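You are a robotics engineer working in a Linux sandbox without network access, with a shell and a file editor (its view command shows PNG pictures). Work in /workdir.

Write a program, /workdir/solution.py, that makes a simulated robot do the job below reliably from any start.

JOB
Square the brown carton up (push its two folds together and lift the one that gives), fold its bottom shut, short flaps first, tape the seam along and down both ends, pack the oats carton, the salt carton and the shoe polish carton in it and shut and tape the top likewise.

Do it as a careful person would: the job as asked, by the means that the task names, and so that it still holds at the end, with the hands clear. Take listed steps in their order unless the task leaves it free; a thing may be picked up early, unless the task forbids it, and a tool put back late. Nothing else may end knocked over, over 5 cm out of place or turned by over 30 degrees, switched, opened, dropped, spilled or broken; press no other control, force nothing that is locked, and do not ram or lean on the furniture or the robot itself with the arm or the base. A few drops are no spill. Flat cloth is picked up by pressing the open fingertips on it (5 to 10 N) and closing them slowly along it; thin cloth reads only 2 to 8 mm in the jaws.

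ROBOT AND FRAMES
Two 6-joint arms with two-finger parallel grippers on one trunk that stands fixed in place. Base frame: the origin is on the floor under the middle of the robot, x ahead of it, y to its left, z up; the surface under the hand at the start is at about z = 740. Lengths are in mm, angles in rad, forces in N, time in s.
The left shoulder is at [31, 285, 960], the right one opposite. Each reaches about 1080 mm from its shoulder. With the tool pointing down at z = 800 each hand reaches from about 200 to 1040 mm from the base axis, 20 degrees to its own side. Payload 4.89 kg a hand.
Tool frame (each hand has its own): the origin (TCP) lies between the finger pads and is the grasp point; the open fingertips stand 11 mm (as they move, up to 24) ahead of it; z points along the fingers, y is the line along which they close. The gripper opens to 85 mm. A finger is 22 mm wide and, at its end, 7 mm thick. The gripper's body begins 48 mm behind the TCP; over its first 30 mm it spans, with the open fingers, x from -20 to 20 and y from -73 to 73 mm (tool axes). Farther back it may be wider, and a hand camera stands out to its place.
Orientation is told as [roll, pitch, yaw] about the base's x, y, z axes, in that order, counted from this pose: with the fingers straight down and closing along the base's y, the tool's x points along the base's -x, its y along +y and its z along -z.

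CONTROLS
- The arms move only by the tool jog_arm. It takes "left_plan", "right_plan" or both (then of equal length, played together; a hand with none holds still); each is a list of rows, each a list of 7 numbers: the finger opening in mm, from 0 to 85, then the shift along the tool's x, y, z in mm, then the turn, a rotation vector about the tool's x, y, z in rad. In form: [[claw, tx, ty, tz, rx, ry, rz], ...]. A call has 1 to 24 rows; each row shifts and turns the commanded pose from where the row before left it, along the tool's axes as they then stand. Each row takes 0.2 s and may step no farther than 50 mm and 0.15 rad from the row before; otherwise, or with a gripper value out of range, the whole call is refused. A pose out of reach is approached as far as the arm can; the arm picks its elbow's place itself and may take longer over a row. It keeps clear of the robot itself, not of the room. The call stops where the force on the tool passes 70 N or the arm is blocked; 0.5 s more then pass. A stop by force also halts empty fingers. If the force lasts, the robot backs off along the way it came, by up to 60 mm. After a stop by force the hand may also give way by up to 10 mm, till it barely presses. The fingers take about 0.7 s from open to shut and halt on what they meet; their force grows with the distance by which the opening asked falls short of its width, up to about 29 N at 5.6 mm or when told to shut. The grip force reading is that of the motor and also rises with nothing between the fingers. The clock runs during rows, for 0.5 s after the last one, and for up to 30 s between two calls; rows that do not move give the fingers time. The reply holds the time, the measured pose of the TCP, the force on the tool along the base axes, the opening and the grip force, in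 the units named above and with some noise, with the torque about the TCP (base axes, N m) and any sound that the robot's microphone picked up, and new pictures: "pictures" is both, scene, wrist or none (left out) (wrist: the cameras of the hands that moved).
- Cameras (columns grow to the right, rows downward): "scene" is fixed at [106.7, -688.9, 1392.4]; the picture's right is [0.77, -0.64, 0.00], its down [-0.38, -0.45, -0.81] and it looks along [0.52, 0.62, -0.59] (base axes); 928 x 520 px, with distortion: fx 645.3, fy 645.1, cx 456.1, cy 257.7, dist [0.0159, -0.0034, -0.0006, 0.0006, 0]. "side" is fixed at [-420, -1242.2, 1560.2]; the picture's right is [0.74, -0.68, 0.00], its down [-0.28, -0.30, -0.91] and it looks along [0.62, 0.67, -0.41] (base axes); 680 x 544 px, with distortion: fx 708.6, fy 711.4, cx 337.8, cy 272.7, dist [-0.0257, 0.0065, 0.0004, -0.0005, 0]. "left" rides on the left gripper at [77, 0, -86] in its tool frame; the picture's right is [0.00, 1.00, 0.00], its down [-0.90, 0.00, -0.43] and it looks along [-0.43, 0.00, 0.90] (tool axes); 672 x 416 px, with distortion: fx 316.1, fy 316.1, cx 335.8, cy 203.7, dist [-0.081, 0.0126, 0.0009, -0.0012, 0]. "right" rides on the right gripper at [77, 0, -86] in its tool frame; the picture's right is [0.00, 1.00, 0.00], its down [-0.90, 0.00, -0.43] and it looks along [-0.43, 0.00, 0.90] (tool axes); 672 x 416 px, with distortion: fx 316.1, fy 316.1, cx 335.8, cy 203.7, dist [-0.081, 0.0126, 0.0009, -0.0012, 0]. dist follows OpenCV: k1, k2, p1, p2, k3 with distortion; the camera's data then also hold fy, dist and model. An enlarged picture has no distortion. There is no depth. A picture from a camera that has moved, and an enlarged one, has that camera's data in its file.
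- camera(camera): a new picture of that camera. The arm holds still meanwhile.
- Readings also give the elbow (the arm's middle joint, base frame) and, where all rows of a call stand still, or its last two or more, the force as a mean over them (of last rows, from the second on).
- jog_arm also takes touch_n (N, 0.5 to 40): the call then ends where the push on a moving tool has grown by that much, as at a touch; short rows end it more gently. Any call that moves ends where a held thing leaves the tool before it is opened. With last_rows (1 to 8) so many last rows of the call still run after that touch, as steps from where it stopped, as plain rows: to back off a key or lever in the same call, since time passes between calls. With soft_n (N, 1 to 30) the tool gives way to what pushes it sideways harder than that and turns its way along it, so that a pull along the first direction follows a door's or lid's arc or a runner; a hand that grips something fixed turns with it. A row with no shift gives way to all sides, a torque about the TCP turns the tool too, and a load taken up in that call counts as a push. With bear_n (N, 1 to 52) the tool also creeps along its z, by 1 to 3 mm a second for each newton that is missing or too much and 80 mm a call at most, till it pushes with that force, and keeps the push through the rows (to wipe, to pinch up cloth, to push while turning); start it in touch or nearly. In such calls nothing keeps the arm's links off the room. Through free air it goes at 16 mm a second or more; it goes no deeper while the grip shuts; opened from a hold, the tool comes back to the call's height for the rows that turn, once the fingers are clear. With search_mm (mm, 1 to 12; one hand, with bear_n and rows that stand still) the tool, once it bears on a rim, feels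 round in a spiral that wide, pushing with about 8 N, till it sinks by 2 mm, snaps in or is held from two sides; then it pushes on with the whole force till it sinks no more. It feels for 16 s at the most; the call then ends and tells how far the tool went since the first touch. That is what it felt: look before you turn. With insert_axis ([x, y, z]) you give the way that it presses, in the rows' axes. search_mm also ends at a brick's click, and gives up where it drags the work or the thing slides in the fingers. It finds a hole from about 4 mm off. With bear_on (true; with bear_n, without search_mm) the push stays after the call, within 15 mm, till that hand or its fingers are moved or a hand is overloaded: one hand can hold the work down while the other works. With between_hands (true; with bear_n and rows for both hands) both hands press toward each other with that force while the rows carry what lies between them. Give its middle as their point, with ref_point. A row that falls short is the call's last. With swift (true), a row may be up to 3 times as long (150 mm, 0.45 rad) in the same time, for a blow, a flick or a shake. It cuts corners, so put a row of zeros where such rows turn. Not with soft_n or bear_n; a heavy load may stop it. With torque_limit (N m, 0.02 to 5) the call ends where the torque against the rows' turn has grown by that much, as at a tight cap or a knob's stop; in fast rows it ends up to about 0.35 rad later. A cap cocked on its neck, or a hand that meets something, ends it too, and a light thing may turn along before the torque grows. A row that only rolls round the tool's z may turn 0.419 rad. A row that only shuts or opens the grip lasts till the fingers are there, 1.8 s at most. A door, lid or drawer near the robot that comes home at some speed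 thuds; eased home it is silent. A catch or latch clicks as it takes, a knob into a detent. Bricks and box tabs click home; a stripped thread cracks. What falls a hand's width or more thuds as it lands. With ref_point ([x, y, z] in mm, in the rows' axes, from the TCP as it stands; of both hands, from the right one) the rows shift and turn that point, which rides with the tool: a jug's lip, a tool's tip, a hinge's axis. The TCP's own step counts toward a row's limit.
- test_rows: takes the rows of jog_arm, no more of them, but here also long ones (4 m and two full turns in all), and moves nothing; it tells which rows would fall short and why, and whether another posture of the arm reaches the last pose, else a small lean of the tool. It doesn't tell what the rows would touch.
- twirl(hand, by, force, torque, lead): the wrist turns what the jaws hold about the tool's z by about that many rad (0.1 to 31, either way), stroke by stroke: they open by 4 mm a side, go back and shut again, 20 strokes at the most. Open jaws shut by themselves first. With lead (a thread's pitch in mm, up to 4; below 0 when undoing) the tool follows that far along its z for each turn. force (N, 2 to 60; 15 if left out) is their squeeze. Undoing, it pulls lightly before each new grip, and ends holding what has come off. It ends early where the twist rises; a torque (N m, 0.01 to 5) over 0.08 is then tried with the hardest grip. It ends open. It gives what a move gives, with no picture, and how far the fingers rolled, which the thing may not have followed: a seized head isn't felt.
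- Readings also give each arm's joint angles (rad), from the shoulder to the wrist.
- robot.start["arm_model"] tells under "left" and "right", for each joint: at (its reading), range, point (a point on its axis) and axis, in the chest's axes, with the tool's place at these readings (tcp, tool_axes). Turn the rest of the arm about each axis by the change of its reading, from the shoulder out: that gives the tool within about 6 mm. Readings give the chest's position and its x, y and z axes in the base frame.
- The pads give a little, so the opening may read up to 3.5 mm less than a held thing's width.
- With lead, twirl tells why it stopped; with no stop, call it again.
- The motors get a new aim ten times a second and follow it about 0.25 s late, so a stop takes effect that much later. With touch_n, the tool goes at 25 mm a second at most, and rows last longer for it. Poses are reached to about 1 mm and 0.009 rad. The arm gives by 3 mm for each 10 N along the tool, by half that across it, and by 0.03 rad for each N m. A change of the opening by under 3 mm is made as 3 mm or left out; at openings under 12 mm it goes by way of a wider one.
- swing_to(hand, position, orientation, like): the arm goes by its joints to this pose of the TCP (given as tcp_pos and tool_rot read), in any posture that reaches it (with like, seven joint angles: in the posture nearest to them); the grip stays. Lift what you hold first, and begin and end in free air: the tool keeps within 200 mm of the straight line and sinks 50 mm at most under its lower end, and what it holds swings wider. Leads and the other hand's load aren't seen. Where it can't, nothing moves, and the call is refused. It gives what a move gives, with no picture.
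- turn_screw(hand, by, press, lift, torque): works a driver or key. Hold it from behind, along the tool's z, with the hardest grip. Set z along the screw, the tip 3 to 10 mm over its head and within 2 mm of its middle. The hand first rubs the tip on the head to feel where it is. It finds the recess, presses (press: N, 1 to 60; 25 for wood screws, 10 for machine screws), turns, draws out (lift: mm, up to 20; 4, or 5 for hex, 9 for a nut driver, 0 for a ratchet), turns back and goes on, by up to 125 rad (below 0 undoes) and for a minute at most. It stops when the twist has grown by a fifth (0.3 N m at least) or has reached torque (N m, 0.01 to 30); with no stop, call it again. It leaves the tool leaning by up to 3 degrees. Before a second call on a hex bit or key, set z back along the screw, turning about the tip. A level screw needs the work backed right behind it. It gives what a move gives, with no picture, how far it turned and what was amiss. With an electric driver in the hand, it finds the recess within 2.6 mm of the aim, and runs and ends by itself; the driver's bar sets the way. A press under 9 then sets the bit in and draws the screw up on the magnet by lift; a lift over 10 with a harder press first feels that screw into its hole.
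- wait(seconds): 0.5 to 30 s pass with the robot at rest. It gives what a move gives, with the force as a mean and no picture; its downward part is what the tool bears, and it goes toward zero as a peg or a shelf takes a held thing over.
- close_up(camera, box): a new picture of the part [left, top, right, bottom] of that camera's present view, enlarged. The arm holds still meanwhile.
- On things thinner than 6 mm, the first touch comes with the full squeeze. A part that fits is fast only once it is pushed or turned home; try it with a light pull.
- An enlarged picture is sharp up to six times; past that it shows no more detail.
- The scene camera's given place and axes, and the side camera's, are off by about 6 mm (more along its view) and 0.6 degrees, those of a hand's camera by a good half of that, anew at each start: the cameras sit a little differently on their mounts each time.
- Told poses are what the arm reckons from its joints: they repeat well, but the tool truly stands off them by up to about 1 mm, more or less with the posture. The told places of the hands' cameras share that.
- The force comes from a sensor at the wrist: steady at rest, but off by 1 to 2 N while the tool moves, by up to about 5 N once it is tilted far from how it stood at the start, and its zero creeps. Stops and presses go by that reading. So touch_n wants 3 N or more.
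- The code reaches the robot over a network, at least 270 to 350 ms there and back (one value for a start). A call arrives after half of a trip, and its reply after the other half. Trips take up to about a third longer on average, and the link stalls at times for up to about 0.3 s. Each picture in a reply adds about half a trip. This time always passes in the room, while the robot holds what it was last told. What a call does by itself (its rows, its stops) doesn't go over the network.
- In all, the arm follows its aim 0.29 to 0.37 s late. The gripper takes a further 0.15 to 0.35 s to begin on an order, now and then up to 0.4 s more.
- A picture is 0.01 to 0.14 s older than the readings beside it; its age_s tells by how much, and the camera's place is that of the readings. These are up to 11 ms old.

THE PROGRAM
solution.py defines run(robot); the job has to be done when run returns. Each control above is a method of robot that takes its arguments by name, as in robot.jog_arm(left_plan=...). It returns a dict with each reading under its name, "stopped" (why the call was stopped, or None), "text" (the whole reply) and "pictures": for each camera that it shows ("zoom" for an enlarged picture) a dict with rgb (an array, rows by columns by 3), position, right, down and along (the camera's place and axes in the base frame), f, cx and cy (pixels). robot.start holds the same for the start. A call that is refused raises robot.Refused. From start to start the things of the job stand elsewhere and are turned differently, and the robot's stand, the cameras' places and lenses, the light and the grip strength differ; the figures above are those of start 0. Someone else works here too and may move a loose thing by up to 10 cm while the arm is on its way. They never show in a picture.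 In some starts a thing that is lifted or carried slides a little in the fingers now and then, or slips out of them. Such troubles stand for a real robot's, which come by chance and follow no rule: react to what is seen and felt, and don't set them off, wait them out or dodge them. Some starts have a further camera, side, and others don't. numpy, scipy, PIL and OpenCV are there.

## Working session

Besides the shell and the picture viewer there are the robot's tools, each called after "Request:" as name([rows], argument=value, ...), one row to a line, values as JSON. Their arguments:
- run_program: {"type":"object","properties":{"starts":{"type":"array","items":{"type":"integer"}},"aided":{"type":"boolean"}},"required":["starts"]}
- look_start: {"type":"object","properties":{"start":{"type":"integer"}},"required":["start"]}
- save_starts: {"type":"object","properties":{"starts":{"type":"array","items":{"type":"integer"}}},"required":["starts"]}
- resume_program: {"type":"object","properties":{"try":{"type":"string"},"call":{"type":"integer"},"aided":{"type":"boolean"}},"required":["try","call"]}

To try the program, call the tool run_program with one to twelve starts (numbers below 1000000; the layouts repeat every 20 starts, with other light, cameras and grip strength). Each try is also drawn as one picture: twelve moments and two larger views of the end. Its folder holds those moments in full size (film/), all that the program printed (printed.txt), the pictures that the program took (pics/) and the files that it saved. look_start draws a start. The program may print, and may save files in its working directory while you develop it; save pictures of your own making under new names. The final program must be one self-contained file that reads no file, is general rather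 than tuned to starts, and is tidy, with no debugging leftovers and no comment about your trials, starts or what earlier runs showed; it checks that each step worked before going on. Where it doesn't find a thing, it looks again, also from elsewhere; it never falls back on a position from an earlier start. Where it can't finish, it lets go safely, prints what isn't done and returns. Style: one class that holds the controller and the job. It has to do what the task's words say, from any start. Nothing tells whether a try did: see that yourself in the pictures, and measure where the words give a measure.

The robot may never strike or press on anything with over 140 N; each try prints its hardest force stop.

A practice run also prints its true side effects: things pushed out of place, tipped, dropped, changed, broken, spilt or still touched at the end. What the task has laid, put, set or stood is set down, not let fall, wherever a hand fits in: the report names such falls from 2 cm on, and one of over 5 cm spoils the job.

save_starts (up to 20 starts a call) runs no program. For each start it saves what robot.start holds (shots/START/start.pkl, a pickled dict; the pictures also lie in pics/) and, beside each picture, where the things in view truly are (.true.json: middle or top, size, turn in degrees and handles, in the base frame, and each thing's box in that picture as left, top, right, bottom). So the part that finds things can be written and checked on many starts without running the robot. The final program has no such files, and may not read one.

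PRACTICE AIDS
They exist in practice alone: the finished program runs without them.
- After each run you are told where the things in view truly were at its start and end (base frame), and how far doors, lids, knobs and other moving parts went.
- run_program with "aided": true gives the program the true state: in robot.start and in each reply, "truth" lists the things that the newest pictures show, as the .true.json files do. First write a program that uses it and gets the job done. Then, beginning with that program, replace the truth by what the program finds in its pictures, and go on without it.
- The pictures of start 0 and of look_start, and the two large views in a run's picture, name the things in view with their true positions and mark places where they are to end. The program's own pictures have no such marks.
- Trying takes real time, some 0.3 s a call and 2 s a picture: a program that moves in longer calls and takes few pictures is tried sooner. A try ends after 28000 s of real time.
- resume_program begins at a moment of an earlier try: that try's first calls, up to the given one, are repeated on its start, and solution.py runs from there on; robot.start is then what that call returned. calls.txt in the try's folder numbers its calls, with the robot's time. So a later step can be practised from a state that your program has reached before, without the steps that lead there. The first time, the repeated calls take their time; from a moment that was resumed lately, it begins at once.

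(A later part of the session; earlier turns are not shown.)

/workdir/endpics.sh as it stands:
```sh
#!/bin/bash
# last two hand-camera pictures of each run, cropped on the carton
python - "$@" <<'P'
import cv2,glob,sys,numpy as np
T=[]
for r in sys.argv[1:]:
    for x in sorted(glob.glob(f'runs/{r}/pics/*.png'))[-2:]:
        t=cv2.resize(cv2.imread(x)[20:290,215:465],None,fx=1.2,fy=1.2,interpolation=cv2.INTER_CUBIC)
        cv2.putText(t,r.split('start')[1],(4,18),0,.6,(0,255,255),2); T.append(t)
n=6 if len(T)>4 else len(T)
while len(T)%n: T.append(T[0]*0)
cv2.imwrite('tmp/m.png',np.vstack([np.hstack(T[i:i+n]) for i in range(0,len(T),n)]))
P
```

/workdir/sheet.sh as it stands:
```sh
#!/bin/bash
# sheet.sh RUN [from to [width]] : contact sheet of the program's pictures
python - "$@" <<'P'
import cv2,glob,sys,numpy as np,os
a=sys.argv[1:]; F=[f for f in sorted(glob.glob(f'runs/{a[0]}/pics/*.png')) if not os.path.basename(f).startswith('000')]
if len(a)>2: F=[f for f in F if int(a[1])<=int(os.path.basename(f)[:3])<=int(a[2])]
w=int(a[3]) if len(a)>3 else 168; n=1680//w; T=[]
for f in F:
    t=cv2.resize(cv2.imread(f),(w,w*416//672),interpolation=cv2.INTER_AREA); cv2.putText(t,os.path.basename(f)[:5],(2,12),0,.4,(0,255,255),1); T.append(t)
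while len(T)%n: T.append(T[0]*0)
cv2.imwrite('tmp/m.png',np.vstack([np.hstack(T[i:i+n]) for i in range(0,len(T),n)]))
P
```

Request:
run_program(starts=[180,181,182,183,184,185,186,187,188,189])

```text
start 180: the program ran to its end; ended at 1013 s after 379 calls; force stops 0; side effects: none; picture: runs/083_start180/film.png
truly, at the start (base frame, mm): brown carton middle [553.0, -139.0, 742.0], turned -83.0 degrees; oats carton middle [715.0, 93.0, 760.0], turned 119.0 degrees; brown carton inside top [509.0, -145.0, 828.0], turned -83.0 degrees; salt carton middle [513.0, 136.0, 758.0], turned -109.0 degrees; shoe polish carton middle [421.0, 36.0, 755.0], turned -93.0 degrees; eight tile middle [540.0, 360.0, 777.0], turned -90.0 degrees; seven tile middle [610.0, 360.0, 777.0], turned -90.0 degrees; brown carton left wall middle [548.0, -104.0, 749.0], turned to 2.0 degrees (shut 90.0, open 0.0); brown carton back bottom flap middle [481.0, -320.0, 752.0], turned to 0.0 degrees (shut 90.0, open 0.0); brown carton back wall middle [574.0, -308.0, 752.0], turned to 178.0 degrees (shut 90.0, open 0.0); brown carton left top flap middle [638.0, -93.0, 749.0], turned to 0.0 degrees (shut 90.0, open 0.0); brown carton front bottom flap middle [460.0, -151.0, 742.0], turned to 0.0 degrees (shut 90.0, open 0.0); brown carton right bottom flap middle [490.0, -354.0, 745.0], turned to -0.0 degrees (shut 90.0, open 0.0); brown carton left bottom flap middle [459.0, -116.0, 749.0], turned to 0.0 degrees (shut 90.0, open 0.0); brown carton right wall middle [579.0, -343.0, 745.0], turned to 2.0 degrees (shut 90.0, open 0.0); three tile middle [540.0, 410.0, 777.0], turned -90.0 degrees
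truly, at the end (base frame, mm): brown carton middle [615.0, -205.0, 792.0], turned -45.0 degrees; oats carton middle [496.0, -208.0, 767.0], turned 36.0 degrees; brown carton inside top [554.0, -267.0, 748.0], turned -45.0 degrees; salt carton middle [600.0, -338.0, 765.0], turned 45.0 degrees; shoe polish carton middle [543.0, -278.0, 758.0], turned -136.0 degrees; brown carton left top flap middle [498.0, -211.0, 839.0], turned to 89.8 degrees (shut 90.0, open 0.0); brown carton left wall middle [467.0, -181.0, 792.0], turned to 89.9 degrees (shut 90.0, open 0.0); brown carton right top flap middle [609.0, -322.0, 839.0], turned to 89.8 degrees (shut 90.0, open 0.0); brown carton right wall middle [640.0, -353.0, 792.0], turned to 89.9 degrees (shut 90.0, open 0.0); brown carton front top flap middle [585.0, -236.0, 843.0], turned to 90.1 degrees (shut 90.0, open 0.0); brown carton back top flap middle [523.0, -298.0, 843.0], turned to 89.8 degrees (shut 90.0, open 0.0); brown carton left bottom flap middle [498.0, -211.0, 745.0], turned to 89.7 degrees (shut 90.0, open 0.0); red tape gun middle [589.0, -611.0, 769.0], turned 11.0 degrees; brown carton back wall middle [492.0, -328.0, 792.0], turned to 90.1 degrees (shut 90.0, open 0.0); brown carton right bottom flap middle [609.0, -322.0, 745.0], turned to 89.7 degrees (shut 90.0, open 0.0); leaflet middle [835.0, -231.0, 873.0], turned -89.0 degrees
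truly, parts that move: brown carton left wall turns from 90 (shut) to 0 (open) degrees: 2 at the start, 2 to 129.2 on the way, 89.9 at the end; brown carton back bottom flap turns from 90 (shut) to 0 (open) degrees: 0 at the start, 0 to 90.3 on the way, 90 at the end; brown carton back wall turns from 90 (shut) to 0 (open) degrees: 178 at the start, 50.8 to 178 on the way, 90.1 at the end; brown carton left top flap turns from 90 (shut) to 0 (open) degrees: 0 at the start, 0 to 95.7 on the way, 89.8 at the end; brown carton front bottom flap turns from 90 (shut) to 0 (open) degrees: 0 at the start, -0.7 to 90.3 on the way, 90 at the end; brown carton right bottom flap turns from 90 (shut) to 0 (open) degrees: -0 at the start, -0 to 95.5 on the way, 89.7 at the end; brown carton left bottom flap turns from 90 (shut) to 0 (open) degrees: 0 at the start, 0 to 96.8 on the way, 89.7 at the end; brown carton right wall turns from 90 (shut) to 0 (open) degrees: 2 at the start, 2 to 129.2 on the way, 89.9 at the end
The carton is packed and taped shut.

start 181: the program ran to its end; ended at 1063 s after 392 calls; force stops 0; side effects: none; picture: runs/083_start181/film.png
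truly, at the start (base frame, mm): brown carton middle [650.0, -183.0, 742.0], turned -81.0 degrees; oats carton middle [666.0, -9.0, 760.0], turned 177.0 degrees; brown carton inside top [606.0, -190.0, 828.0], turned -81.0 degrees; salt carton middle [691.0, 111.0, 758.0], turned -3.0 degrees; shoe polish carton middle [841.0, -98.0, 755.0], turned -175.0 degrees; brown carton back bottom flap middle [584.0, -365.0, 752.0], turned to 0.0 degrees (shut 90.0, open 0.0); brown carton right bottom flap middle [593.0, -399.0, 745.0], turned to -0.0 degrees (shut 90.0, open 0.0); brown carton back wall middle [677.0, -351.0, 752.0], turned to 178.0 degrees (shut 90.0, open 0.0); brown carton right wall middle [682.0, -385.0, 745.0], turned to 2.0 degrees (shut 90.0, open 0.0); brown carton front bottom flap middle [558.0, -197.0, 742.0], turned to 0.0 degrees (shut 90.0, open 0.0); brown carton back top flap middle [769.0, -336.0, 752.0], turned to 0.0 degrees (shut 90.0, open 0.0); brown carton right top flap middle [771.0, -371.0, 745.0], turned to -0.0 degrees (shut 90.0, open 0.0); brown carton left bottom flap middle [556.0, -162.0, 749.0], turned to 0.0 degrees (shut 90.0, open 0.0); eight tile middle [690.0, 360.0, 777.0], turned -90.0 degrees; brown carton left wall middle [645.0, -148.0, 749.0], turned to 2.0 degrees (shut 90.0, open 0.0); seven tile middle [760.0, 360.0, 777.0], turned -90.0 degrees
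truly, at the end (base frame, mm): brown carton middle [705.0, -136.0, 792.0], turned -44.0 degrees; oats carton middle [584.0, -143.0, 767.0], turned 41.0 degrees; brown carton inside top [644.0, -198.0, 748.0], turned -44.0 degrees; salt carton middle [692.0, -270.0, 765.0], turned -133.0 degrees; shoe polish carton middle [634.0, -212.0, 758.0], turned 43.0 degrees; brown carton left top flap middle [588.0, -143.0, 839.0], turned to 89.8 degrees (shut 90.0, open 0.0); brown carton left wall middle [557.0, -113.0, 792.0], turned to 89.8 degrees (shut 90.0, open 0.0); brown carton right top flap middle [700.0, -253.0, 839.0], turned to 89.8 degrees (shut 90.0, open 0.0); brown carton right wall middle [731.0, -283.0, 792.0], turned to 89.8 degrees (shut 90.0, open 0.0); brown carton back top flap middle [614.0, -229.0, 843.0], turned to 89.8 degrees (shut 90.0, open 0.0); brown carton front top flap middle [675.0, -167.0, 843.0], turned to 90.0 degrees (shut 90.0, open 0.0); brown carton left bottom flap middle [588.0, -143.0, 745.0], turned to 89.7 degrees (shut 90.0, open 0.0); brown carton back wall middle [583.0, -260.0, 792.0], turned to 90.2 degrees (shut 90.0, open 0.0); brown carton right bottom flap middle [700.0, -253.0, 745.0], turned to 89.7 degrees (shut 90.0, open 0.0); red tape gun middle [780.0, -585.0, 769.0], turned 22.0 degrees; brown carton front bottom flap middle [675.0, -167.0, 742.0], turned to 90.0 degrees (shut 90.0, open 0.0)
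truly, parts that move: brown carton back bottom flap turns from 90 (shut) to 0 (open) degrees: 0 at the start, 0 to 90.3 on the way, 90 at the end; brown carton right bottom flap turns from 90 (shut) to 0 (open) degrees: -0 at the start, -0 to 96.5 on the way, 89.7 at the end; brown carton back wall turns from 90 (shut) to 0 (open) degrees: 178 at the start, 50.7 to 178 on the way, 90.2 at the end; brown carton right wall turns from 90 (shut) to 0 (open) degrees: 2 at the start, 2 to 129.3 on the way, 89.8 at the end; brown carton front bottom flap turns from 90 (shut) to 0 (open) degrees: 0 at the start, -0.6 to 90.3 on the way, 90 at the end; brown carton back top flap turns from 90 (shut) to 0 (open) degrees: 0 at the start, -0.3 to 90.3 on the way, 89.8 at the end; brown carton right top flap turns from 90 (shut) to 0 (open) degrees: -0 at the start, -0 to 97.3 on the way, 89.8 at the end; brown carton left bottom flap turns from 90 (shut) to 0 (open) degrees: 0 at the start, 0 to 97.1 on the way, 89.7 at the end
The carton is packed and taped shut.

start 182: the program ran to its end; ended at 1169 s after 429 calls; force stops 0; side effects: none; picture: runs/083_start182/film.png
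truly, at the start (base frame, mm): brown carton middle [611.0, -37.0, 742.0], turned -103.0 degrees; oats carton middle [796.0, 183.0, 760.0], turned -124.0 degrees; brown carton inside top [567.0, -27.0, 828.0], turned -103.0 degrees; salt carton middle [617.0, 203.0, 758.0], turned 56.0 degrees; shoe polish carton middle [464.0, 182.0, 755.0], turned -113.0 degrees; brown carton back top flap middle [664.0, -224.0, 752.0], turned to 0.0 degrees (shut 90.0, open 0.0); brown carton back wall middle [572.0, -203.0, 752.0], turned to 178.0 degrees (shut 90.0, open 0.0); brown carton right top flap middle [652.0, -257.0, 745.0], turned to -0.0 degrees (shut 90.0, open 0.0); brown carton right wall middle [564.0, -237.0, 745.0], turned to 2.0 degrees (shut 90.0, open 0.0); eight tile middle [590.0, 460.0, 777.0], turned -90.0 degrees; brown carton back bottom flap middle [481.0, -181.0, 752.0], turned to 0.0 degrees (shut 90.0, open 0.0); brown carton front top flap middle [702.0, -58.0, 742.0], turned to 0.0 degrees (shut 90.0, open 0.0); seven tile middle [660.0, 460.0, 777.0], turned -90.0 degrees; brown carton right bottom flap middle [477.0, -217.0, 745.0], turned to -0.0 degrees (shut 90.0, open 0.0); brown carton left top flap middle [706.0, -23.0, 749.0], turned to 0.0 degrees (shut 90.0, open 0.0); leaflet middle [924.0, -145.0, 873.0], turned -96.0 degrees
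truly, at the end (base frame, mm): brown carton middle [668.0, -120.0, 792.0], turned -43.0 degrees; oats carton middle [670.0, -223.0, 767.0], turned 66.0 degrees; brown carton inside top [608.0, -183.0, 748.0], turned -43.0 degrees; salt carton middle [591.0, -205.0, 769.0], turned -119.0 degrees; shoe polish carton middle [595.0, -198.0, 810.0], turned 47.0 degrees; brown carton left top flap middle [551.0, -129.0, 839.0], turned to 89.8 degrees (shut 90.0, open 0.0); brown carton left wall middle [520.0, -99.0, 792.0], turned to 89.7 degrees (shut 90.0, open 0.0); brown carton right top flap middle [665.0, -237.0, 839.0], turned to 89.8 degrees (shut 90.0, open 0.0); brown carton right wall middle [697.0, -267.0, 792.0], turned to 89.7 degrees (shut 90.0, open 0.0); brown carton front top flap middle [638.0, -151.0, 843.0], turned to 90.1 degrees (shut 90.0, open 0.0); brown carton back top flap middle [579.0, -215.0, 843.0], turned to 89.8 degrees (shut 90.0, open 0.0); brown carton left bottom flap middle [551.0, -129.0, 745.0], turned to 89.7 degrees (shut 90.0, open 0.0); red tape gun middle [646.0, -484.0, 769.0], turned -3.0 degrees; brown carton right bottom flap middle [665.0, -237.0, 745.0], turned to 89.7 degrees (shut 90.0, open 0.0); brown carton back wall middle [549.0, -247.0, 792.0], turned to 90.3 degrees (shut 90.0, open 0.0); brown carton front bottom flap middle [638.0, -151.0, 742.0], turned to 90.0 degrees (shut 90.0, open 0.0)
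truly, parts that move: brown carton back top flap turns from 90 (shut) to 0 (open) degrees: 0 at the start, -0.3 to 90.3 on the way, 89.8 at the end; brown carton back wall turns from 90 (shut) to 0 (open) degrees: 178 at the start, 51.2 to 178 on the way, 90.3 at the end; brown carton right top flap turns from 90 (shut) to 0 (open) degrees: -0 at the start, -0 to 97.7 on the way, 89.8 at the end; brown carton right wall turns from 90 (shut) to 0 (open) degrees: 2 at the start, 2 to 128.8 on the way, 89.7 at the end; brown carton back bottom flap turns from 90 (shut) to 0 (open) degrees: 0 at the start, 0 to 90.3 on the way, 90 at the end; brown carton front top flap turns from 90 (shut) to 0 (open) degrees: 0 at the start, 0 to 90.3 on the way, 90.1 at the end; brown carton right bottom flap turns from 90 (shut) to 0 (open) degrees: -0 at the start, -0 to 98.4 on the way, 89.7 at the end; brown carton left top flap turns from 90 (shut) to 0 (open) degrees: 0 at the start, 0 to 97.5 on the way, 89.8 at the end
The carton is packed and taped shut.

start 183: the program ran to its end; ended at 995 s after 381 calls; force stops 0; side effects: none; picture: runs/083_start183/film.png
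truly, at the start (base frame, mm): brown carton middle [529.0, -165.0, 742.0], turned -58.0 degrees; oats carton middle [839.0, 87.0, 760.0], turned 120.0 degrees; brown carton inside top [492.0, -189.0, 828.0], turned -58.0 degrees; salt carton middle [660.0, 174.0, 758.0], turned 149.0 degrees; shoe polish carton middle [675.0, 75.0, 755.0], turned -161.0 degrees; red tape gun middle [668.0, -507.0, 769.0], turned 1.0 degrees; brown carton back wall middle [620.0, -308.0, 752.0], turned to 178.0 degrees (shut 90.0, open 0.0); brown carton right bottom flap middle [563.0, -386.0, 745.0], turned to -0.0 degrees (shut 90.0, open 0.0); brown carton back bottom flap middle [541.0, -359.0, 752.0], turned to 0.0 degrees (shut 90.0, open 0.0); eight tile middle [590.0, 410.0, 777.0], turned -90.0 degrees; brown carton back top flap middle [699.0, -258.0, 752.0], turned to 0.0 degrees (shut 90.0, open 0.0); seven tile middle [660.0, 410.0, 777.0], turned -90.0 degrees; three tile middle [590.0, 460.0, 777.0], turned -90.0 degrees; six tile middle [660.0, 460.0, 777.0], turned -90.0 degrees; brown carton left top flap middle [587.0, -87.0, 749.0], turned to 0.0 degrees (shut 90.0, open 0.0); zero tile middle [590.0, 510.0, 777.0], turned -90.0 degrees
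truly, at the end (base frame, mm): brown carton middle [669.0, -115.0, 792.0], turned -45.0 degrees; oats carton middle [547.0, -118.0, 767.0], turned 39.0 degrees; brown carton inside top [607.0, -176.0, 748.0], turned -45.0 degrees; salt carton middle [655.0, -247.0, 765.0], turned 46.0 degrees; shoe polish carton middle [593.0, -188.0, 758.0], turned 45.0 degrees; brown carton left top flap middle [552.0, -120.0, 839.0], turned to 89.8 degrees (shut 90.0, open 0.0); brown carton left wall middle [522.0, -89.0, 792.0], turned to 89.8 degrees (shut 90.0, open 0.0); brown carton right top flap middle [663.0, -232.0, 839.0], turned to 89.8 degrees (shut 90.0, open 0.0); brown carton right wall middle [693.0, -263.0, 792.0], turned to 89.8 degrees (shut 90.0, open 0.0); brown carton front top flap middle [638.0, -145.0, 843.0], turned to 90.1 degrees (shut 90.0, open 0.0); brown carton back top flap middle [576.0, -207.0, 843.0], turned to 89.8 degrees (shut 90.0, open 0.0); brown carton left bottom flap middle [552.0, -120.0, 745.0], turned to 89.7 degrees (shut 90.0, open 0.0); red tape gun middle [675.0, -503.0, 769.0], turned 2.0 degrees; brown carton right bottom flap middle [663.0, -232.0, 745.0], turned to 89.7 degrees (shut 90.0, open 0.0); brown carton back wall middle [546.0, -237.0, 792.0], turned to 90.2 degrees (shut 90.0, open 0.0); leaflet middle [958.0, -242.0, 873.0], turned -96.0 degrees
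truly, parts that move: brown carton back wall turns from 90 (shut) to 0 (open) degrees: 178 at the start, 50.8 to 178 on the way, 90.2 at the end; brown carton right bottom flap turns from 90 (shut) to 0 (open) degrees: -0 at the start, -0 to 98.6 on the way, 89.7 at the end; brown carton back bottom flap turns from 90 (shut) to 0 (open) degrees: 0 at the start, 0 to 90.3 on the way, 90 at the end; brown carton back top flap turns from 90 (shut) to 0 (open) degrees: 0 at the start, -0.4 to 90.3 on the way, 89.8 at the end; brown carton left top flap turns from 90 (shut) to 0 (open) degrees: 0 at the start, 0 to 96.6 on the way, 89.8 at the end; brown carton left bottom flap turns from 90 (shut) to 0 (open) degrees: 0 at the start, 0 to 98.5 on the way, 89.7 at the end; brown carton left wall turns from 90 (shut) to 0 (open) degrees: 2 at the start, 2 to 129.2 on the way, 89.8 at the end; brown carton front bottom flap turns from 90 (shut) to 0 (open) degrees: 0 at the start, -0.6 to 90.3 on the way, 90 at the end
The carton is packed and taped shut.

start 184: the program ran to its end; ended at 1041 s after 387 calls; force stops 0; side effects: none; picture: runs/083_start184/film.png
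truly, at the start (base frame, mm): brown carton middle [695.0, -115.0, 742.0], turned -92.0 degrees; oats carton middle [840.0, 231.0, 760.0], turned -16.0 degrees; brown carton inside top [650.0, -113.0, 828.0], turned -92.0 degrees; salt carton middle [799.0, 119.0, 758.0], turned -76.0 degrees; shoe polish carton middle [538.0, 75.0, 755.0], turned 5.0 degrees; brown carton right bottom flap middle [598.0, -317.0, 745.0], turned to -0.0 degrees (shut 90.0, open 0.0); brown carton back bottom flap middle [595.0, -282.0, 752.0], turned to 0.0 degrees (shut 90.0, open 0.0); brown carton back wall middle [689.0, -285.0, 752.0], turned to 178.0 degrees (shut 90.0, open 0.0); red tape gun middle [700.0, -494.0, 769.0], turned 17.0 degrees; brown carton back top flap middle [783.0, -288.0, 752.0], turned to 0.0 degrees (shut 90.0, open 0.0); brown carton front bottom flap middle [601.0, -112.0, 742.0], turned to 0.0 degrees (shut 90.0, open 0.0); brown carton left bottom flap middle [606.0, -77.0, 749.0], turned to 0.0 degrees (shut 90.0, open 0.0); brown carton left wall middle [696.0, -80.0, 749.0], turned to 2.0 degrees (shut 90.0, open 0.0); brown carton front top flap middle [788.0, -118.0, 742.0], turned to 0.0 degrees (shut 90.0, open 0.0); eight tile middle [640.0, 460.0, 777.0], turned -90.0 degrees; brown carton left top flap middle [786.0, -83.0, 749.0], turned to 0.0 degrees (shut 90.0, open 0.0)
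truly, at the end (base frame, mm): brown carton middle [674.0, -117.0, 792.0], turned -45.0 degrees; oats carton middle [554.0, -120.0, 767.0], turned -144.0 degrees; brown carton inside top [612.0, -178.0, 748.0], turned -45.0 degrees; salt carton middle [658.0, -250.0, 765.0], turned -136.0 degrees; shoe polish carton middle [599.0, -192.0, 758.0], turned -136.0 degrees; brown carton left top flap middle [557.0, -122.0, 839.0], turned to 89.8 degrees (shut 90.0, open 0.0); brown carton left wall middle [527.0, -92.0, 792.0], turned to 89.8 degrees (shut 90.0, open 0.0); brown carton right top flap middle [667.0, -235.0, 839.0], turned to 89.8 degrees (shut 90.0, open 0.0); brown carton right wall middle [698.0, -265.0, 792.0], turned to 89.8 degrees (shut 90.0, open 0.0); brown carton front top flap middle [643.0, -148.0, 843.0], turned to 90.1 degrees (shut 90.0, open 0.0); brown carton back top flap middle [581.0, -209.0, 843.0], turned to 89.7 degrees (shut 90.0, open 0.0); red tape gun middle [699.0, -494.0, 769.0], turned 17.0 degrees; brown carton left bottom flap middle [557.0, -122.0, 745.0], turned to 89.7 degrees (shut 90.0, open 0.0); brown carton back wall middle [550.0, -240.0, 792.0], turned to 90.2 degrees (shut 90.0, open 0.0); brown carton right bottom flap middle [667.0, -235.0, 745.0], turned to 89.7 degrees (shut 90.0, open 0.0); brown carton front bottom flap middle [643.0, -148.0, 742.0], turned to 90.0 degrees (shut 90.0, open 0.0)
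truly, parts that move: brown carton right bottom flap turns from 90 (shut) to 0 (open) degrees: -0 at the start, -0 to 98.1 on the way, 89.7 at the end; brown carton back bottom flap turns from 90 (shut) to 0 (open) degrees: 0 at the start, 0 to 90.3 on the way, 90 at the end; brown carton back wall turns from 90 (shut) to 0 (open) degrees: 178 at the start, 51 to 178 on the way, 90.2 at the end; brown carton back top flap turns from 90 (shut) to 0 (open) degrees: 0 at the start, -0.5 to 90.3 on the way, 89.7 at the end; brown carton front bottom flap turns from 90 (shut) to 0 (open) degrees: 0 at the start, -0.6 to 90.3 on the way, 90 at the end; brown carton left bottom flap turns from 90 (shut) to 0 (open) degrees: 0 at the start, 0 to 96.9 on the way, 89.7 at the end; brown carton left wall turns from 90 (shut) to 0 (open) degrees: 2 at the start, 2 to 129 on the way, 89.8 at the end; brown carton front top flap turns from 90 (shut) to 0 (open) degrees: 0 at the start, -0.1 to 90.3 on the way, 90.1 at the end
The carton is packed and taped shut.

start 185: the program ran to its end; ended at 1017 s after 378 calls; force stops 0; side effects: none; picture: runs/083_start185/film.png
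truly, at the start (base frame, mm): brown carton middle [700.0, -102.0, 742.0], turned -108.0 degrees; oats carton middle [782.0, 127.0, 760.0], turned 150.0 degrees; brown carton inside top [657.0, -88.0, 828.0], turned -108.0 degrees; salt carton middle [642.0, 154.0, 758.0], turned 13.0 degrees; shoe polish carton middle [513.0, 136.0, 755.0], turned 163.0 degrees; brown carton back wall middle [646.0, -263.0, 752.0], turned to 178.0 degrees (shut 90.0, open 0.0); brown carton right wall middle [635.0, -297.0, 745.0], turned to 2.0 degrees (shut 90.0, open 0.0); brown carton right top flap middle [721.0, -325.0, 745.0], turned to -0.0 degrees (shut 90.0, open 0.0); brown carton back top flap middle [735.0, -293.0, 752.0], turned to 0.0 degrees (shut 90.0, open 0.0); brown carton right bottom flap middle [550.0, -269.0, 745.0], turned to -0.0 degrees (shut 90.0, open 0.0); brown carton back bottom flap middle [557.0, -234.0, 752.0], turned to 0.0 degrees (shut 90.0, open 0.0); red tape gun middle [712.0, -504.0, 769.0], turned 10.0 degrees; brown carton front top flap middle [789.0, -132.0, 742.0], turned to 0.0 degrees (shut 90.0, open 0.0); eight tile middle [640.0, 410.0, 777.0], turned -90.0 degrees; brown carton front bottom flap middle [611.0, -73.0, 742.0], turned to 0.0 degrees (shut 90.0, open 0.0); brown carton left wall middle [711.0, -69.0, 749.0], turned to 2.0 degrees (shut 90.0, open 0.0)
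truly, at the end (base frame, mm): brown carton middle [666.0, -117.0, 792.0], turned -45.0 degrees; oats carton middle [543.0, -121.0, 767.0], turned 38.0 degrees; brown carton inside top [604.0, -179.0, 748.0], turned -45.0 degrees; salt carton middle [646.0, -253.0, 765.0], turned -143.0 degrees; shoe polish carton middle [590.0, -189.0, 758.0], turned 45.0 degrees; brown carton left top flap middle [549.0, -123.0, 839.0], turned to 89.8 degrees (shut 90.0, open 0.0); brown carton left wall middle [518.0, -93.0, 792.0], turned to 89.8 degrees (shut 90.0, open 0.0); brown carton right top flap middle [660.0, -235.0, 839.0], turned to 89.8 degrees (shut 90.0, open 0.0); brown carton right wall middle [691.0, -265.0, 792.0], turned to 89.8 degrees (shut 90.0, open 0.0); brown carton front top flap middle [635.0, -148.0, 843.0], turned to 90.0 degrees (shut 90.0, open 0.0); brown carton back top flap middle [574.0, -210.0, 843.0], turned to 89.7 degrees (shut 90.0, open 0.0); brown carton left bottom flap middle [549.0, -123.0, 745.0], turned to 89.7 degrees (shut 90.0, open 0.0); red tape gun middle [714.0, -503.0, 769.0], turned 10.0 degrees; brown carton back wall middle [543.0, -241.0, 792.0], turned to 90.2 degrees (shut 90.0, open 0.0); brown carton right bottom flap middle [660.0, -235.0, 745.0], turned to 89.7 degrees (shut 90.0, open 0.0); brown carton front bottom flap middle [635.0, -148.0, 742.0], turned to 90.0 degrees (shut 90.0, open 0.0)
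truly, parts that move: brown carton back wall turns from 90 (shut) to 0 (open) degrees: 178 at the start, 51.1 to 178 on the way, 90.2 at the end; brown carton right wall turns from 90 (shut) to 0 (open) degrees: 2 at the start, 2 to 128.9 on the way, 89.8 at the end; brown carton right top flap turns from 90 (shut) to 0 (open) degrees: -0 at the start, -0 to 97.4 on the way, 89.8 at the end; brown carton back top flap turns from 90 (shut) to 0 (open) degrees: 0 at the start, -0.4 to 90.3 on the way, 89.7 at the end; brown carton right bottom flap turns from 90 (shut) to 0 (open) degrees: -0 at the start, -0 to 96.1 on the way, 89.7 at the end; brown carton back bottom flap turns from 90 (shut) to 0 (open) degrees: 0 at the start, 0 to 90.3 on the way, 90 at the end; brown carton front top flap turns from 90 (shut) to 0 (open) degrees: 0 at the start, 0 to 90.3 on the way, 90 at the end; brown carton front bottom flap turns from 90 (shut) to 0 (open) degrees: 0 at the start, -0.6 to 90.3 on the way, 90 at the end
The carton is packed and taped shut.

start 186: the program ran to its end; ended at 1028 s after 381 calls; force stops 0; side effects: none; picture: runs/083_start186/film.png
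truly, at the start (base frame, mm): brown carton middle [645.0, -230.0, 742.0], turned -90.0 degrees; oats carton middle [727.0, 35.0, 760.0], turned -97.0 degrees; brown carton inside top [600.0, -230.0, 828.0], turned -90.0 degrees; salt carton middle [844.0, 33.0, 758.0], turned 64.0 degrees; shoe polish carton middle [638.0, 44.0, 755.0], turned 102.0 degrees; brown carton back wall middle [645.0, -400.0, 752.0], turned to 178.0 degrees (shut 90.0, open 0.0); brown carton right wall middle [645.0, -435.0, 745.0], turned to 2.0 degrees (shut 90.0, open 0.0); brown carton back top flap middle [739.0, -400.0, 752.0], turned to 0.0 degrees (shut 90.0, open 0.0); brown carton back bottom flap middle [551.0, -400.0, 752.0], turned to 0.0 degrees (shut 90.0, open 0.0); brown carton right top flap middle [735.0, -435.0, 745.0], turned to -0.0 degrees (shut 90.0, open 0.0); eight tile middle [640.0, 310.0, 777.0], turned -90.0 degrees; brown carton right bottom flap middle [555.0, -435.0, 745.0], turned to -0.0 degrees (shut 90.0, open 0.0); seven tile middle [710.0, 310.0, 777.0], turned -90.0 degrees; three tile middle [640.0, 360.0, 777.0], turned -90.0 degrees; brown carton left wall middle [645.0, -195.0, 749.0], turned to 2.0 degrees (shut 90.0, open 0.0); brown carton front top flap middle [739.0, -230.0, 742.0], turned to 0.0 degrees (shut 90.0, open 0.0)
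truly, at the end (base frame, mm): brown carton middle [665.0, -127.0, 792.0], turned -44.0 degrees; oats carton middle [547.0, -131.0, 767.0], turned -143.0 degrees; brown carton inside top [604.0, -189.0, 748.0], turned -44.0 degrees; salt carton middle [654.0, -259.0, 765.0], turned -133.0 degrees; shoe polish carton middle [593.0, -203.0, 758.0], turned 45.0 degrees; brown carton left top flap middle [548.0, -135.0, 839.0], turned to 89.7 degrees (shut 90.0, open 0.0); brown carton left wall middle [517.0, -104.0, 792.0], turned to 89.9 degrees (shut 90.0, open 0.0); brown carton right top flap middle [661.0, -244.0, 839.0], turned to 89.7 degrees (shut 90.0, open 0.0); brown carton right wall middle [691.0, -275.0, 792.0], turned to 89.9 degrees (shut 90.0, open 0.0); brown carton front top flap middle [635.0, -158.0, 843.0], turned to 90.0 degrees (shut 90.0, open 0.0); brown carton back top flap middle [574.0, -221.0, 843.0], turned to 89.8 degrees (shut 90.0, open 0.0); brown carton left bottom flap middle [548.0, -135.0, 745.0], turned to 89.7 degrees (shut 90.0, open 0.0); brown carton back wall middle [544.0, -252.0, 792.0], turned to 90.1 degrees (shut 90.0, open 0.0); brown carton right bottom flap middle [661.0, -244.0, 745.0], turned to 89.7 degrees (shut 90.0, open 0.0); brown carton front bottom flap middle [635.0, -158.0, 742.0], turned to 90.0 degrees (shut 90.0, open 0.0); brown carton back bottom flap middle [574.0, -221.0, 742.0], turned to 90.0 degrees (shut 90.0, open 0.0)
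truly, parts that move: brown carton back wall turns from 90 (shut) to 0 (open) degrees: 178 at the start, 50.4 to 178 on the way, 90.1 at the end; brown carton right wall turns from 90 (shut) to 0 (open) degrees: 2 at the start, 2 to 129.6 on the way, 89.9 at the end; brown carton back top flap turns from 90 (shut) to 0 (open) degrees: 0 at the start, -0.4 to 90.3 on the way, 89.8 at the end; brown carton back bottom flap turns from 90 (shut) to 0 (open) degrees: 0 at the start, 0 to 90.3 on the way, 90 at the end; brown carton right top flap turns from 90 (shut) to 0 (open) degrees: -0 at the start, -0 to 98.9 on the way, 89.7 at the end; brown carton right bottom flap turns from 90 (shut) to 0 (open) degrees: -0 at the start, -0 to 97.9 on the way, 89.7 at the end; brown carton left wall turns from 90 (shut) to 0 (open) degrees: 2 at the start, 2 to 129.6 on the way, 89.9 at the end; brown carton front top flap turns from 90 (shut) to 0 (open) degrees: 0 at the start, -1.1 to 90.3 on the way, 90 at the end
The carton is packed and taped shut.

start 187: the program ran to its end; ended at 1037 s after 382 calls; force stops 0; side effects: none; picture: runs/083_start187/film.png
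truly, at the start (base frame, mm): brown carton middle [645.0, -80.0, 742.0], turned -90.0 degrees; oats carton middle [693.0, 189.0, 760.0], turned -106.0 degrees; brown carton inside top [600.0, -80.0, 828.0], turned -90.0 degrees; salt carton middle [531.0, 269.0, 758.0], turned -70.0 degrees; shoe polish carton middle [530.0, 133.0, 755.0], turned 98.0 degrees; brown carton back bottom flap middle [551.0, -250.0, 752.0], turned to 0.0 degrees (shut 90.0, open 0.0); eight tile middle [640.0, 460.0, 777.0], turned -90.0 degrees; seven tile middle [710.0, 460.0, 777.0], turned -90.0 degrees; brown carton right bottom flap middle [555.0, -285.0, 745.0], turned to -0.0 degrees (shut 90.0, open 0.0); brown carton back wall middle [645.0, -250.0, 752.0], turned to 178.0 degrees (shut 90.0, open 0.0); three tile middle [640.0, 510.0, 777.0], turned -90.0 degrees; six tile middle [710.0, 510.0, 777.0], turned -90.0 degrees; brown carton front bottom flap middle [551.0, -80.0, 742.0], turned to 0.0 degrees (shut 90.0, open 0.0); brown carton right wall middle [645.0, -285.0, 745.0], turned to 2.0 degrees (shut 90.0, open 0.0); brown carton left bottom flap middle [555.0, -45.0, 749.0], turned to 0.0 degrees (shut 90.0, open 0.0); zero tile middle [640.0, 560.0, 777.0], turned -90.0 degrees
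truly, at the end (base frame, mm): brown carton middle [663.0, -113.0, 792.0], turned -45.0 degrees; oats carton middle [549.0, -116.0, 767.0], turned 32.0 degrees; brown carton inside top [601.0, -175.0, 748.0], turned -45.0 degrees; salt carton middle [651.0, -243.0, 765.0], turned 46.0 degrees; shoe polish carton middle [590.0, -186.0, 758.0], turned 46.0 degrees; brown carton left top flap middle [546.0, -119.0, 839.0], turned to 89.8 degrees (shut 90.0, open 0.0); brown carton right top flap middle [657.0, -231.0, 839.0], turned to 89.8 degrees (shut 90.0, open 0.0); brown carton left wall middle [515.0, -88.0, 792.0], turned to 89.8 degrees (shut 90.0, open 0.0); brown carton right wall middle [687.0, -261.0, 792.0], turned to 89.8 degrees (shut 90.0, open 0.0); brown carton front top flap middle [632.0, -144.0, 843.0], turned to 90.0 degrees (shut 90.0, open 0.0); brown carton back top flap middle [570.0, -206.0, 843.0], turned to 89.7 degrees (shut 90.0, open 0.0); brown carton left bottom flap middle [546.0, -119.0, 745.0], turned to 89.7 degrees (shut 90.0, open 0.0); red tape gun middle [674.0, -517.0, 769.0], turned 10.0 degrees; brown carton right bottom flap middle [657.0, -231.0, 745.0], turned to 89.7 degrees (shut 90.0, open 0.0); brown carton back wall middle [540.0, -236.0, 792.0], turned to 90.2 degrees (shut 90.0, open 0.0); brown carton front bottom flap middle [632.0, -144.0, 742.0], turned to 90.0 degrees (shut 90.0, open 0.0)
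truly, parts that move: brown carton back bottom flap turns from 90 (shut) to 0 (open) degrees: 0 at the start, 0 to 90.3 on the way, 90 at the end; brown carton right bottom flap turns from 90 (shut) to 0 (open) degrees: -0 at the start, -0 to 97.7 on the way, 89.7 at the end; brown carton back wall turns from 90 (shut) to 0 (open) degrees: 178 at the start, 50.6 to 178 on the way, 90.2 at the end; brown carton front bottom flap turns from 90 (shut) to 0 (open) degrees: 0 at the start, -0.6 to 90.3 on the way, 90 at the end; brown carton right wall turns from 90 (shut) to 0 (open) degrees: 2 at the start, 2 to 129.4 on the way, 89.8 at the end; brown carton left bottom flap turns from 90 (shut) to 0 (open) degrees: 0 at the start, 0 to 97 on the way, 89.7 at the end; brown carton left wall turns from 90 (shut) to 0 (open) degrees: 2 at the start, 2 to 129.4 on the way, 89.8 at the end; brown carton left top flap turns from 90 (shut) to 0 (open) degrees: 0 at the start, 0 to 96.8 on the way, 89.8 at the end
The carton is packed and taped shut.

start 188: the program ran to its end; ended at 1019 s after 384 calls; force stops 0; side effects: none; picture: runs/083_start188/film.png
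truly, at the start (base frame, mm): brown carton middle [578.0, -122.0, 742.0], turned -102.0 degrees; oats carton middle [595.0, 112.0, 760.0], turned 172.0 degrees; brown carton inside top [535.0, -112.0, 828.0], turned -102.0 degrees; salt carton middle [618.0, 214.0, 758.0], turned -138.0 degrees; shoe polish carton middle [472.0, 100.0, 755.0], turned -74.0 degrees; brown carton back wall middle [544.0, -288.0, 752.0], turned to 178.0 degrees (shut 90.0, open 0.0); brown carton back bottom flap middle [452.0, -269.0, 752.0], turned to 0.0 degrees (shut 90.0, open 0.0); brown carton right wall middle [537.0, -322.0, 745.0], turned to 2.0 degrees (shut 90.0, open 0.0); brown carton back top flap middle [636.0, -307.0, 752.0], turned to 0.0 degrees (shut 90.0, open 0.0); brown carton right bottom flap middle [448.0, -304.0, 745.0], turned to -0.0 degrees (shut 90.0, open 0.0); brown carton right top flap middle [625.0, -341.0, 745.0], turned to -0.0 degrees (shut 90.0, open 0.0); brown carton left wall middle [585.0, -87.0, 749.0], turned to 2.0 degrees (shut 90.0, open 0.0); brown carton front bottom flap middle [486.0, -102.0, 742.0], turned to 0.0 degrees (shut 90.0, open 0.0); brown carton front top flap middle [670.0, -141.0, 742.0], turned to 0.0 degrees (shut 90.0, open 0.0); brown carton left bottom flap middle [497.0, -69.0, 749.0], turned to 0.0 degrees (shut 90.0, open 0.0); brown carton left top flap middle [673.0, -105.0, 749.0], turned to 0.0 degrees (shut 90.0, open 0.0)
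truly, at the end (base frame, mm): brown carton middle [642.0, -187.0, 792.0], turned -45.0 degrees; oats carton middle [524.0, -188.0, 767.0], turned 36.0 degrees; brown carton inside top [581.0, -248.0, 748.0], turned -45.0 degrees; salt carton middle [624.0, -320.0, 765.0], turned 42.0 degrees; shoe polish carton middle [570.0, -260.0, 758.0], turned -134.0 degrees; brown carton left top flap middle [525.0, -193.0, 839.0], turned to 89.8 degrees (shut 90.0, open 0.0); brown carton right top flap middle [636.0, -304.0, 839.0], turned to 89.8 degrees (shut 90.0, open 0.0); brown carton left wall middle [495.0, -162.0, 792.0], turned to 89.8 degrees (shut 90.0, open 0.0); brown carton right wall middle [667.0, -335.0, 792.0], turned to 89.8 degrees (shut 90.0, open 0.0); brown carton front top flap middle [612.0, -217.0, 843.0], turned to 90.0 degrees (shut 90.0, open 0.0); brown carton back top flap middle [550.0, -279.0, 843.0], turned to 89.7 degrees (shut 90.0, open 0.0); red tape gun middle [718.0, -535.0, 769.0], turned 1.0 degrees; brown carton left bottom flap middle [525.0, -193.0, 745.0], turned to 89.7 degrees (shut 90.0, open 0.0); brown carton right bottom flap middle [636.0, -304.0, 745.0], turned to 89.7 degrees (shut 90.0, open 0.0); brown carton back wall middle [519.0, -310.0, 792.0], turned to 90.2 degrees (shut 90.0, open 0.0); leaflet middle [875.0, -240.0, 873.0], turned -89.0 degrees
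truly, parts that move: brown carton back wall turns from 90 (shut) to 0 (open) degrees: 178 at the start, 50.8 to 178 on the way, 90.2 at the end; brown carton back bottom flap turns from 90 (shut) to 0 (open) degrees: 0 at the start, 0 to 90.3 on the way, 90 at the end; brown carton right wall turns from 90 (shut) to 0 (open) degrees: 2 at the start, 2 to 129.2 on the way, 89.8 at the end; brown carton back top flap turns from 90 (shut) to 0 (open) degrees: 0 at the start, -0.3 to 90.3 on the way, 89.7 at the end; brown carton right bottom flap turns from 90 (shut) to 0 (open) degrees: -0 at the start, -0 to 96.9 on the way, 89.7 at the end; brown carton right top flap turns from 90 (shut) to 0 (open) degrees: -0 at the start, -0 to 97.6 on the way, 89.8 at the end; brown carton left wall turns from 90 (shut) to 0 (open) degrees: 2 at the start, 2 to 129.2 on the way, 89.8 at the end; brown carton front bottom flap turns from 90 (shut) to 0 (open) degrees: 0 at the start, -0.6 to 90.3 on the way, 90 at the end
The carton is packed and taped shut.

start 189: the program ran to its end; ended at 1258 s after 459 calls; force stops 0; side effects: none; picture: runs/083_start189/film.png
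truly, at the start (base frame, mm): brown carton middle [587.0, -86.0, 742.0], turned -88.0 degrees; oats carton middle [748.0, 194.0, 760.0], turned 176.0 degrees; brown carton inside top [542.0, -88.0, 828.0], turned -88.0 degrees; salt carton middle [589.0, 142.0, 758.0], turned -57.0 degrees; shoe polish carton middle [475.0, 185.0, 755.0], turned 145.0 degrees; brown carton back top flap middle [687.0, -252.0, 752.0], turned to 0.0 degrees (shut 90.0, open 0.0); brown carton back wall middle [593.0, -256.0, 752.0], turned to 178.0 degrees (shut 90.0, open 0.0); red tape gun middle [724.0, -485.0, 769.0], turned -7.0 degrees; leaflet middle [930.0, -168.0, 873.0], turned -95.0 degrees; seven tile middle [660.0, 460.0, 777.0], turned -90.0 degrees; brown carton right bottom flap middle [505.0, -295.0, 745.0], turned to -0.0 degrees (shut 90.0, open 0.0); eight tile middle [590.0, 460.0, 777.0], turned -90.0 degrees; brown carton back bottom flap middle [499.0, -260.0, 752.0], turned to 0.0 degrees (shut 90.0, open 0.0); brown carton front top flap middle [680.0, -83.0, 742.0], turned to 0.0 degrees (shut 90.0, open 0.0); brown carton left top flap middle [675.0, -48.0, 749.0], turned to 0.0 degrees (shut 90.0, open 0.0); six tile middle [660.0, 510.0, 777.0], turned -90.0 degrees
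truly, at the end (base frame, mm): brown carton middle [664.0, -116.0, 792.0], turned -44.0 degrees; oats carton middle [601.0, -182.0, 763.0], turned 46.0 degrees; brown carton inside top [603.0, -178.0, 748.0], turned -44.0 degrees; salt carton middle [529.0, -135.0, 765.0], turned -130.0 degrees; shoe polish carton middle [650.0, -250.0, 762.0], turned 47.0 degrees; brown carton left top flap middle [547.0, -123.0, 839.0], turned to 89.8 degrees (shut 90.0, open 0.0); brown carton right top flap middle [660.0, -233.0, 839.0], turned to 89.8 degrees (shut 90.0, open 0.0); brown carton left wall middle [516.0, -93.0, 792.0], turned to 89.8 degrees (shut 90.0, open 0.0); brown carton right wall middle [691.0, -263.0, 792.0], turned to 89.8 degrees (shut 90.0, open 0.0); brown carton front top flap middle [633.0, -147.0, 843.0], turned to 90.0 degrees (shut 90.0, open 0.0); brown carton back top flap middle [573.0, -210.0, 843.0], turned to 89.7 degrees (shut 90.0, open 0.0); brown carton left bottom flap middle [547.0, -123.0, 745.0], turned to 89.7 degrees (shut 90.0, open 0.0); red tape gun middle [726.0, -485.0, 769.0], turned -7.0 degrees; brown carton right bottom flap middle [660.0, -233.0, 745.0], turned to 89.7 degrees (shut 90.0, open 0.0); brown carton back wall middle [543.0, -241.0, 792.0], turned to 90.2 degrees (shut 90.0, open 0.0); leaflet middle [930.0, -168.0, 873.0], turned -95.0 degrees
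truly, parts that move: brown carton back top flap turns from 90 (shut) to 0 (open) degrees: 0 at the start, -0.4 to 90.3 on the way, 89.7 at the end; brown carton back wall turns from 90 (shut) to 0 (open) degrees: 178 at the start, 50.8 to 178 on the way, 90.2 at the end; brown carton right bottom flap turns from 90 (shut) to 0 (open) degrees: -0 at the start, -0 to 96.9 on the way, 89.7 at the end; brown carton back bottom flap turns from 90 (shut) to 0 (open) degrees: 0 at the start, 0 to 90.3 on the way, 90 at the end; brown carton front top flap turns from 90 (shut) to 0 (open) degrees: 0 at the start, -0.7 to 90.3 on the way, 90 at the end; brown carton left top flap turns from 90 (shut) to 0 (open) degrees: 0 at the start, 0 to 95.7 on the way, 89.8 at the end; brown carton left bottom flap turns from 90 (shut) to 0 (open) degrees: 0 at the start, 0 to 96.8 on the way, 89.7 at the end; brown carton front bottom flap turns from 90 (shut) to 0 (open) degrees: 0 at the start, -0.6 to 90.3 on the way, 90 at the end
The carton is packed and taped shut.
```

```bash
cd /workdir && for i in 0 1 2 3 4 5 6 7 8 9; do echo -n "18$i: "; ls runs/083_start18$i/pics/*.png | grep -v '/000' | wc -l; done; ./endpics.sh 083_start18{0..9}
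```

```text
180: 62
181: 64
182: 71
183: 64
184: 64
185: 62
186: 62
187: 62
188: 62
189: 73
```

View /workdir/tmp/m.png

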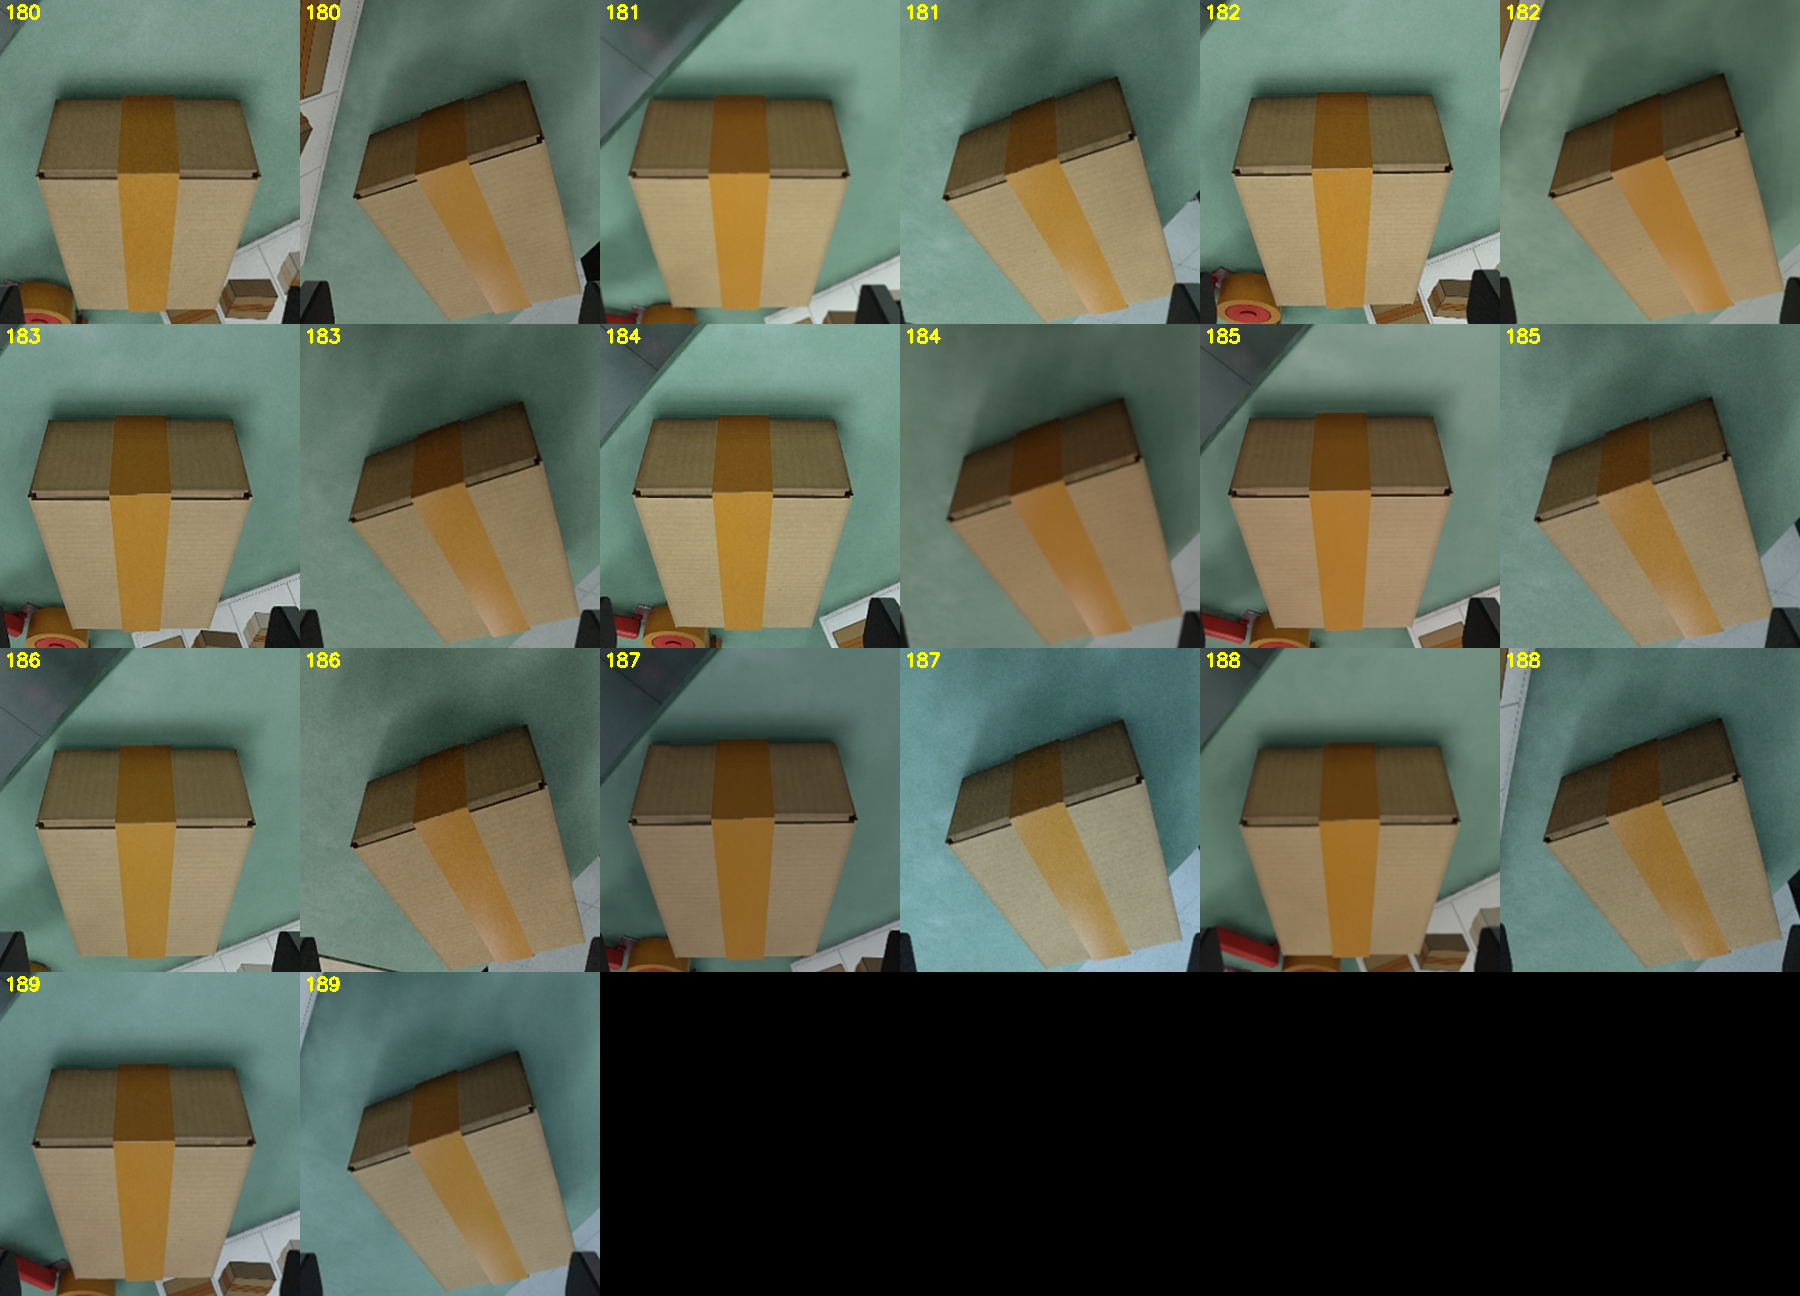

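```bash
cd /workdir && for r in 182 189; do ./sheet.sh 083_start$r; cp tmp/m.png tmp/m_$r.png; done; python -c "
import cv2,numpy as np
cv2.imwrite('tmp/m.png',np.vstack([cv2.imread(f'tmp/m_{r}.png') for r in (182,189)]))"
```

```text
(no output)
```

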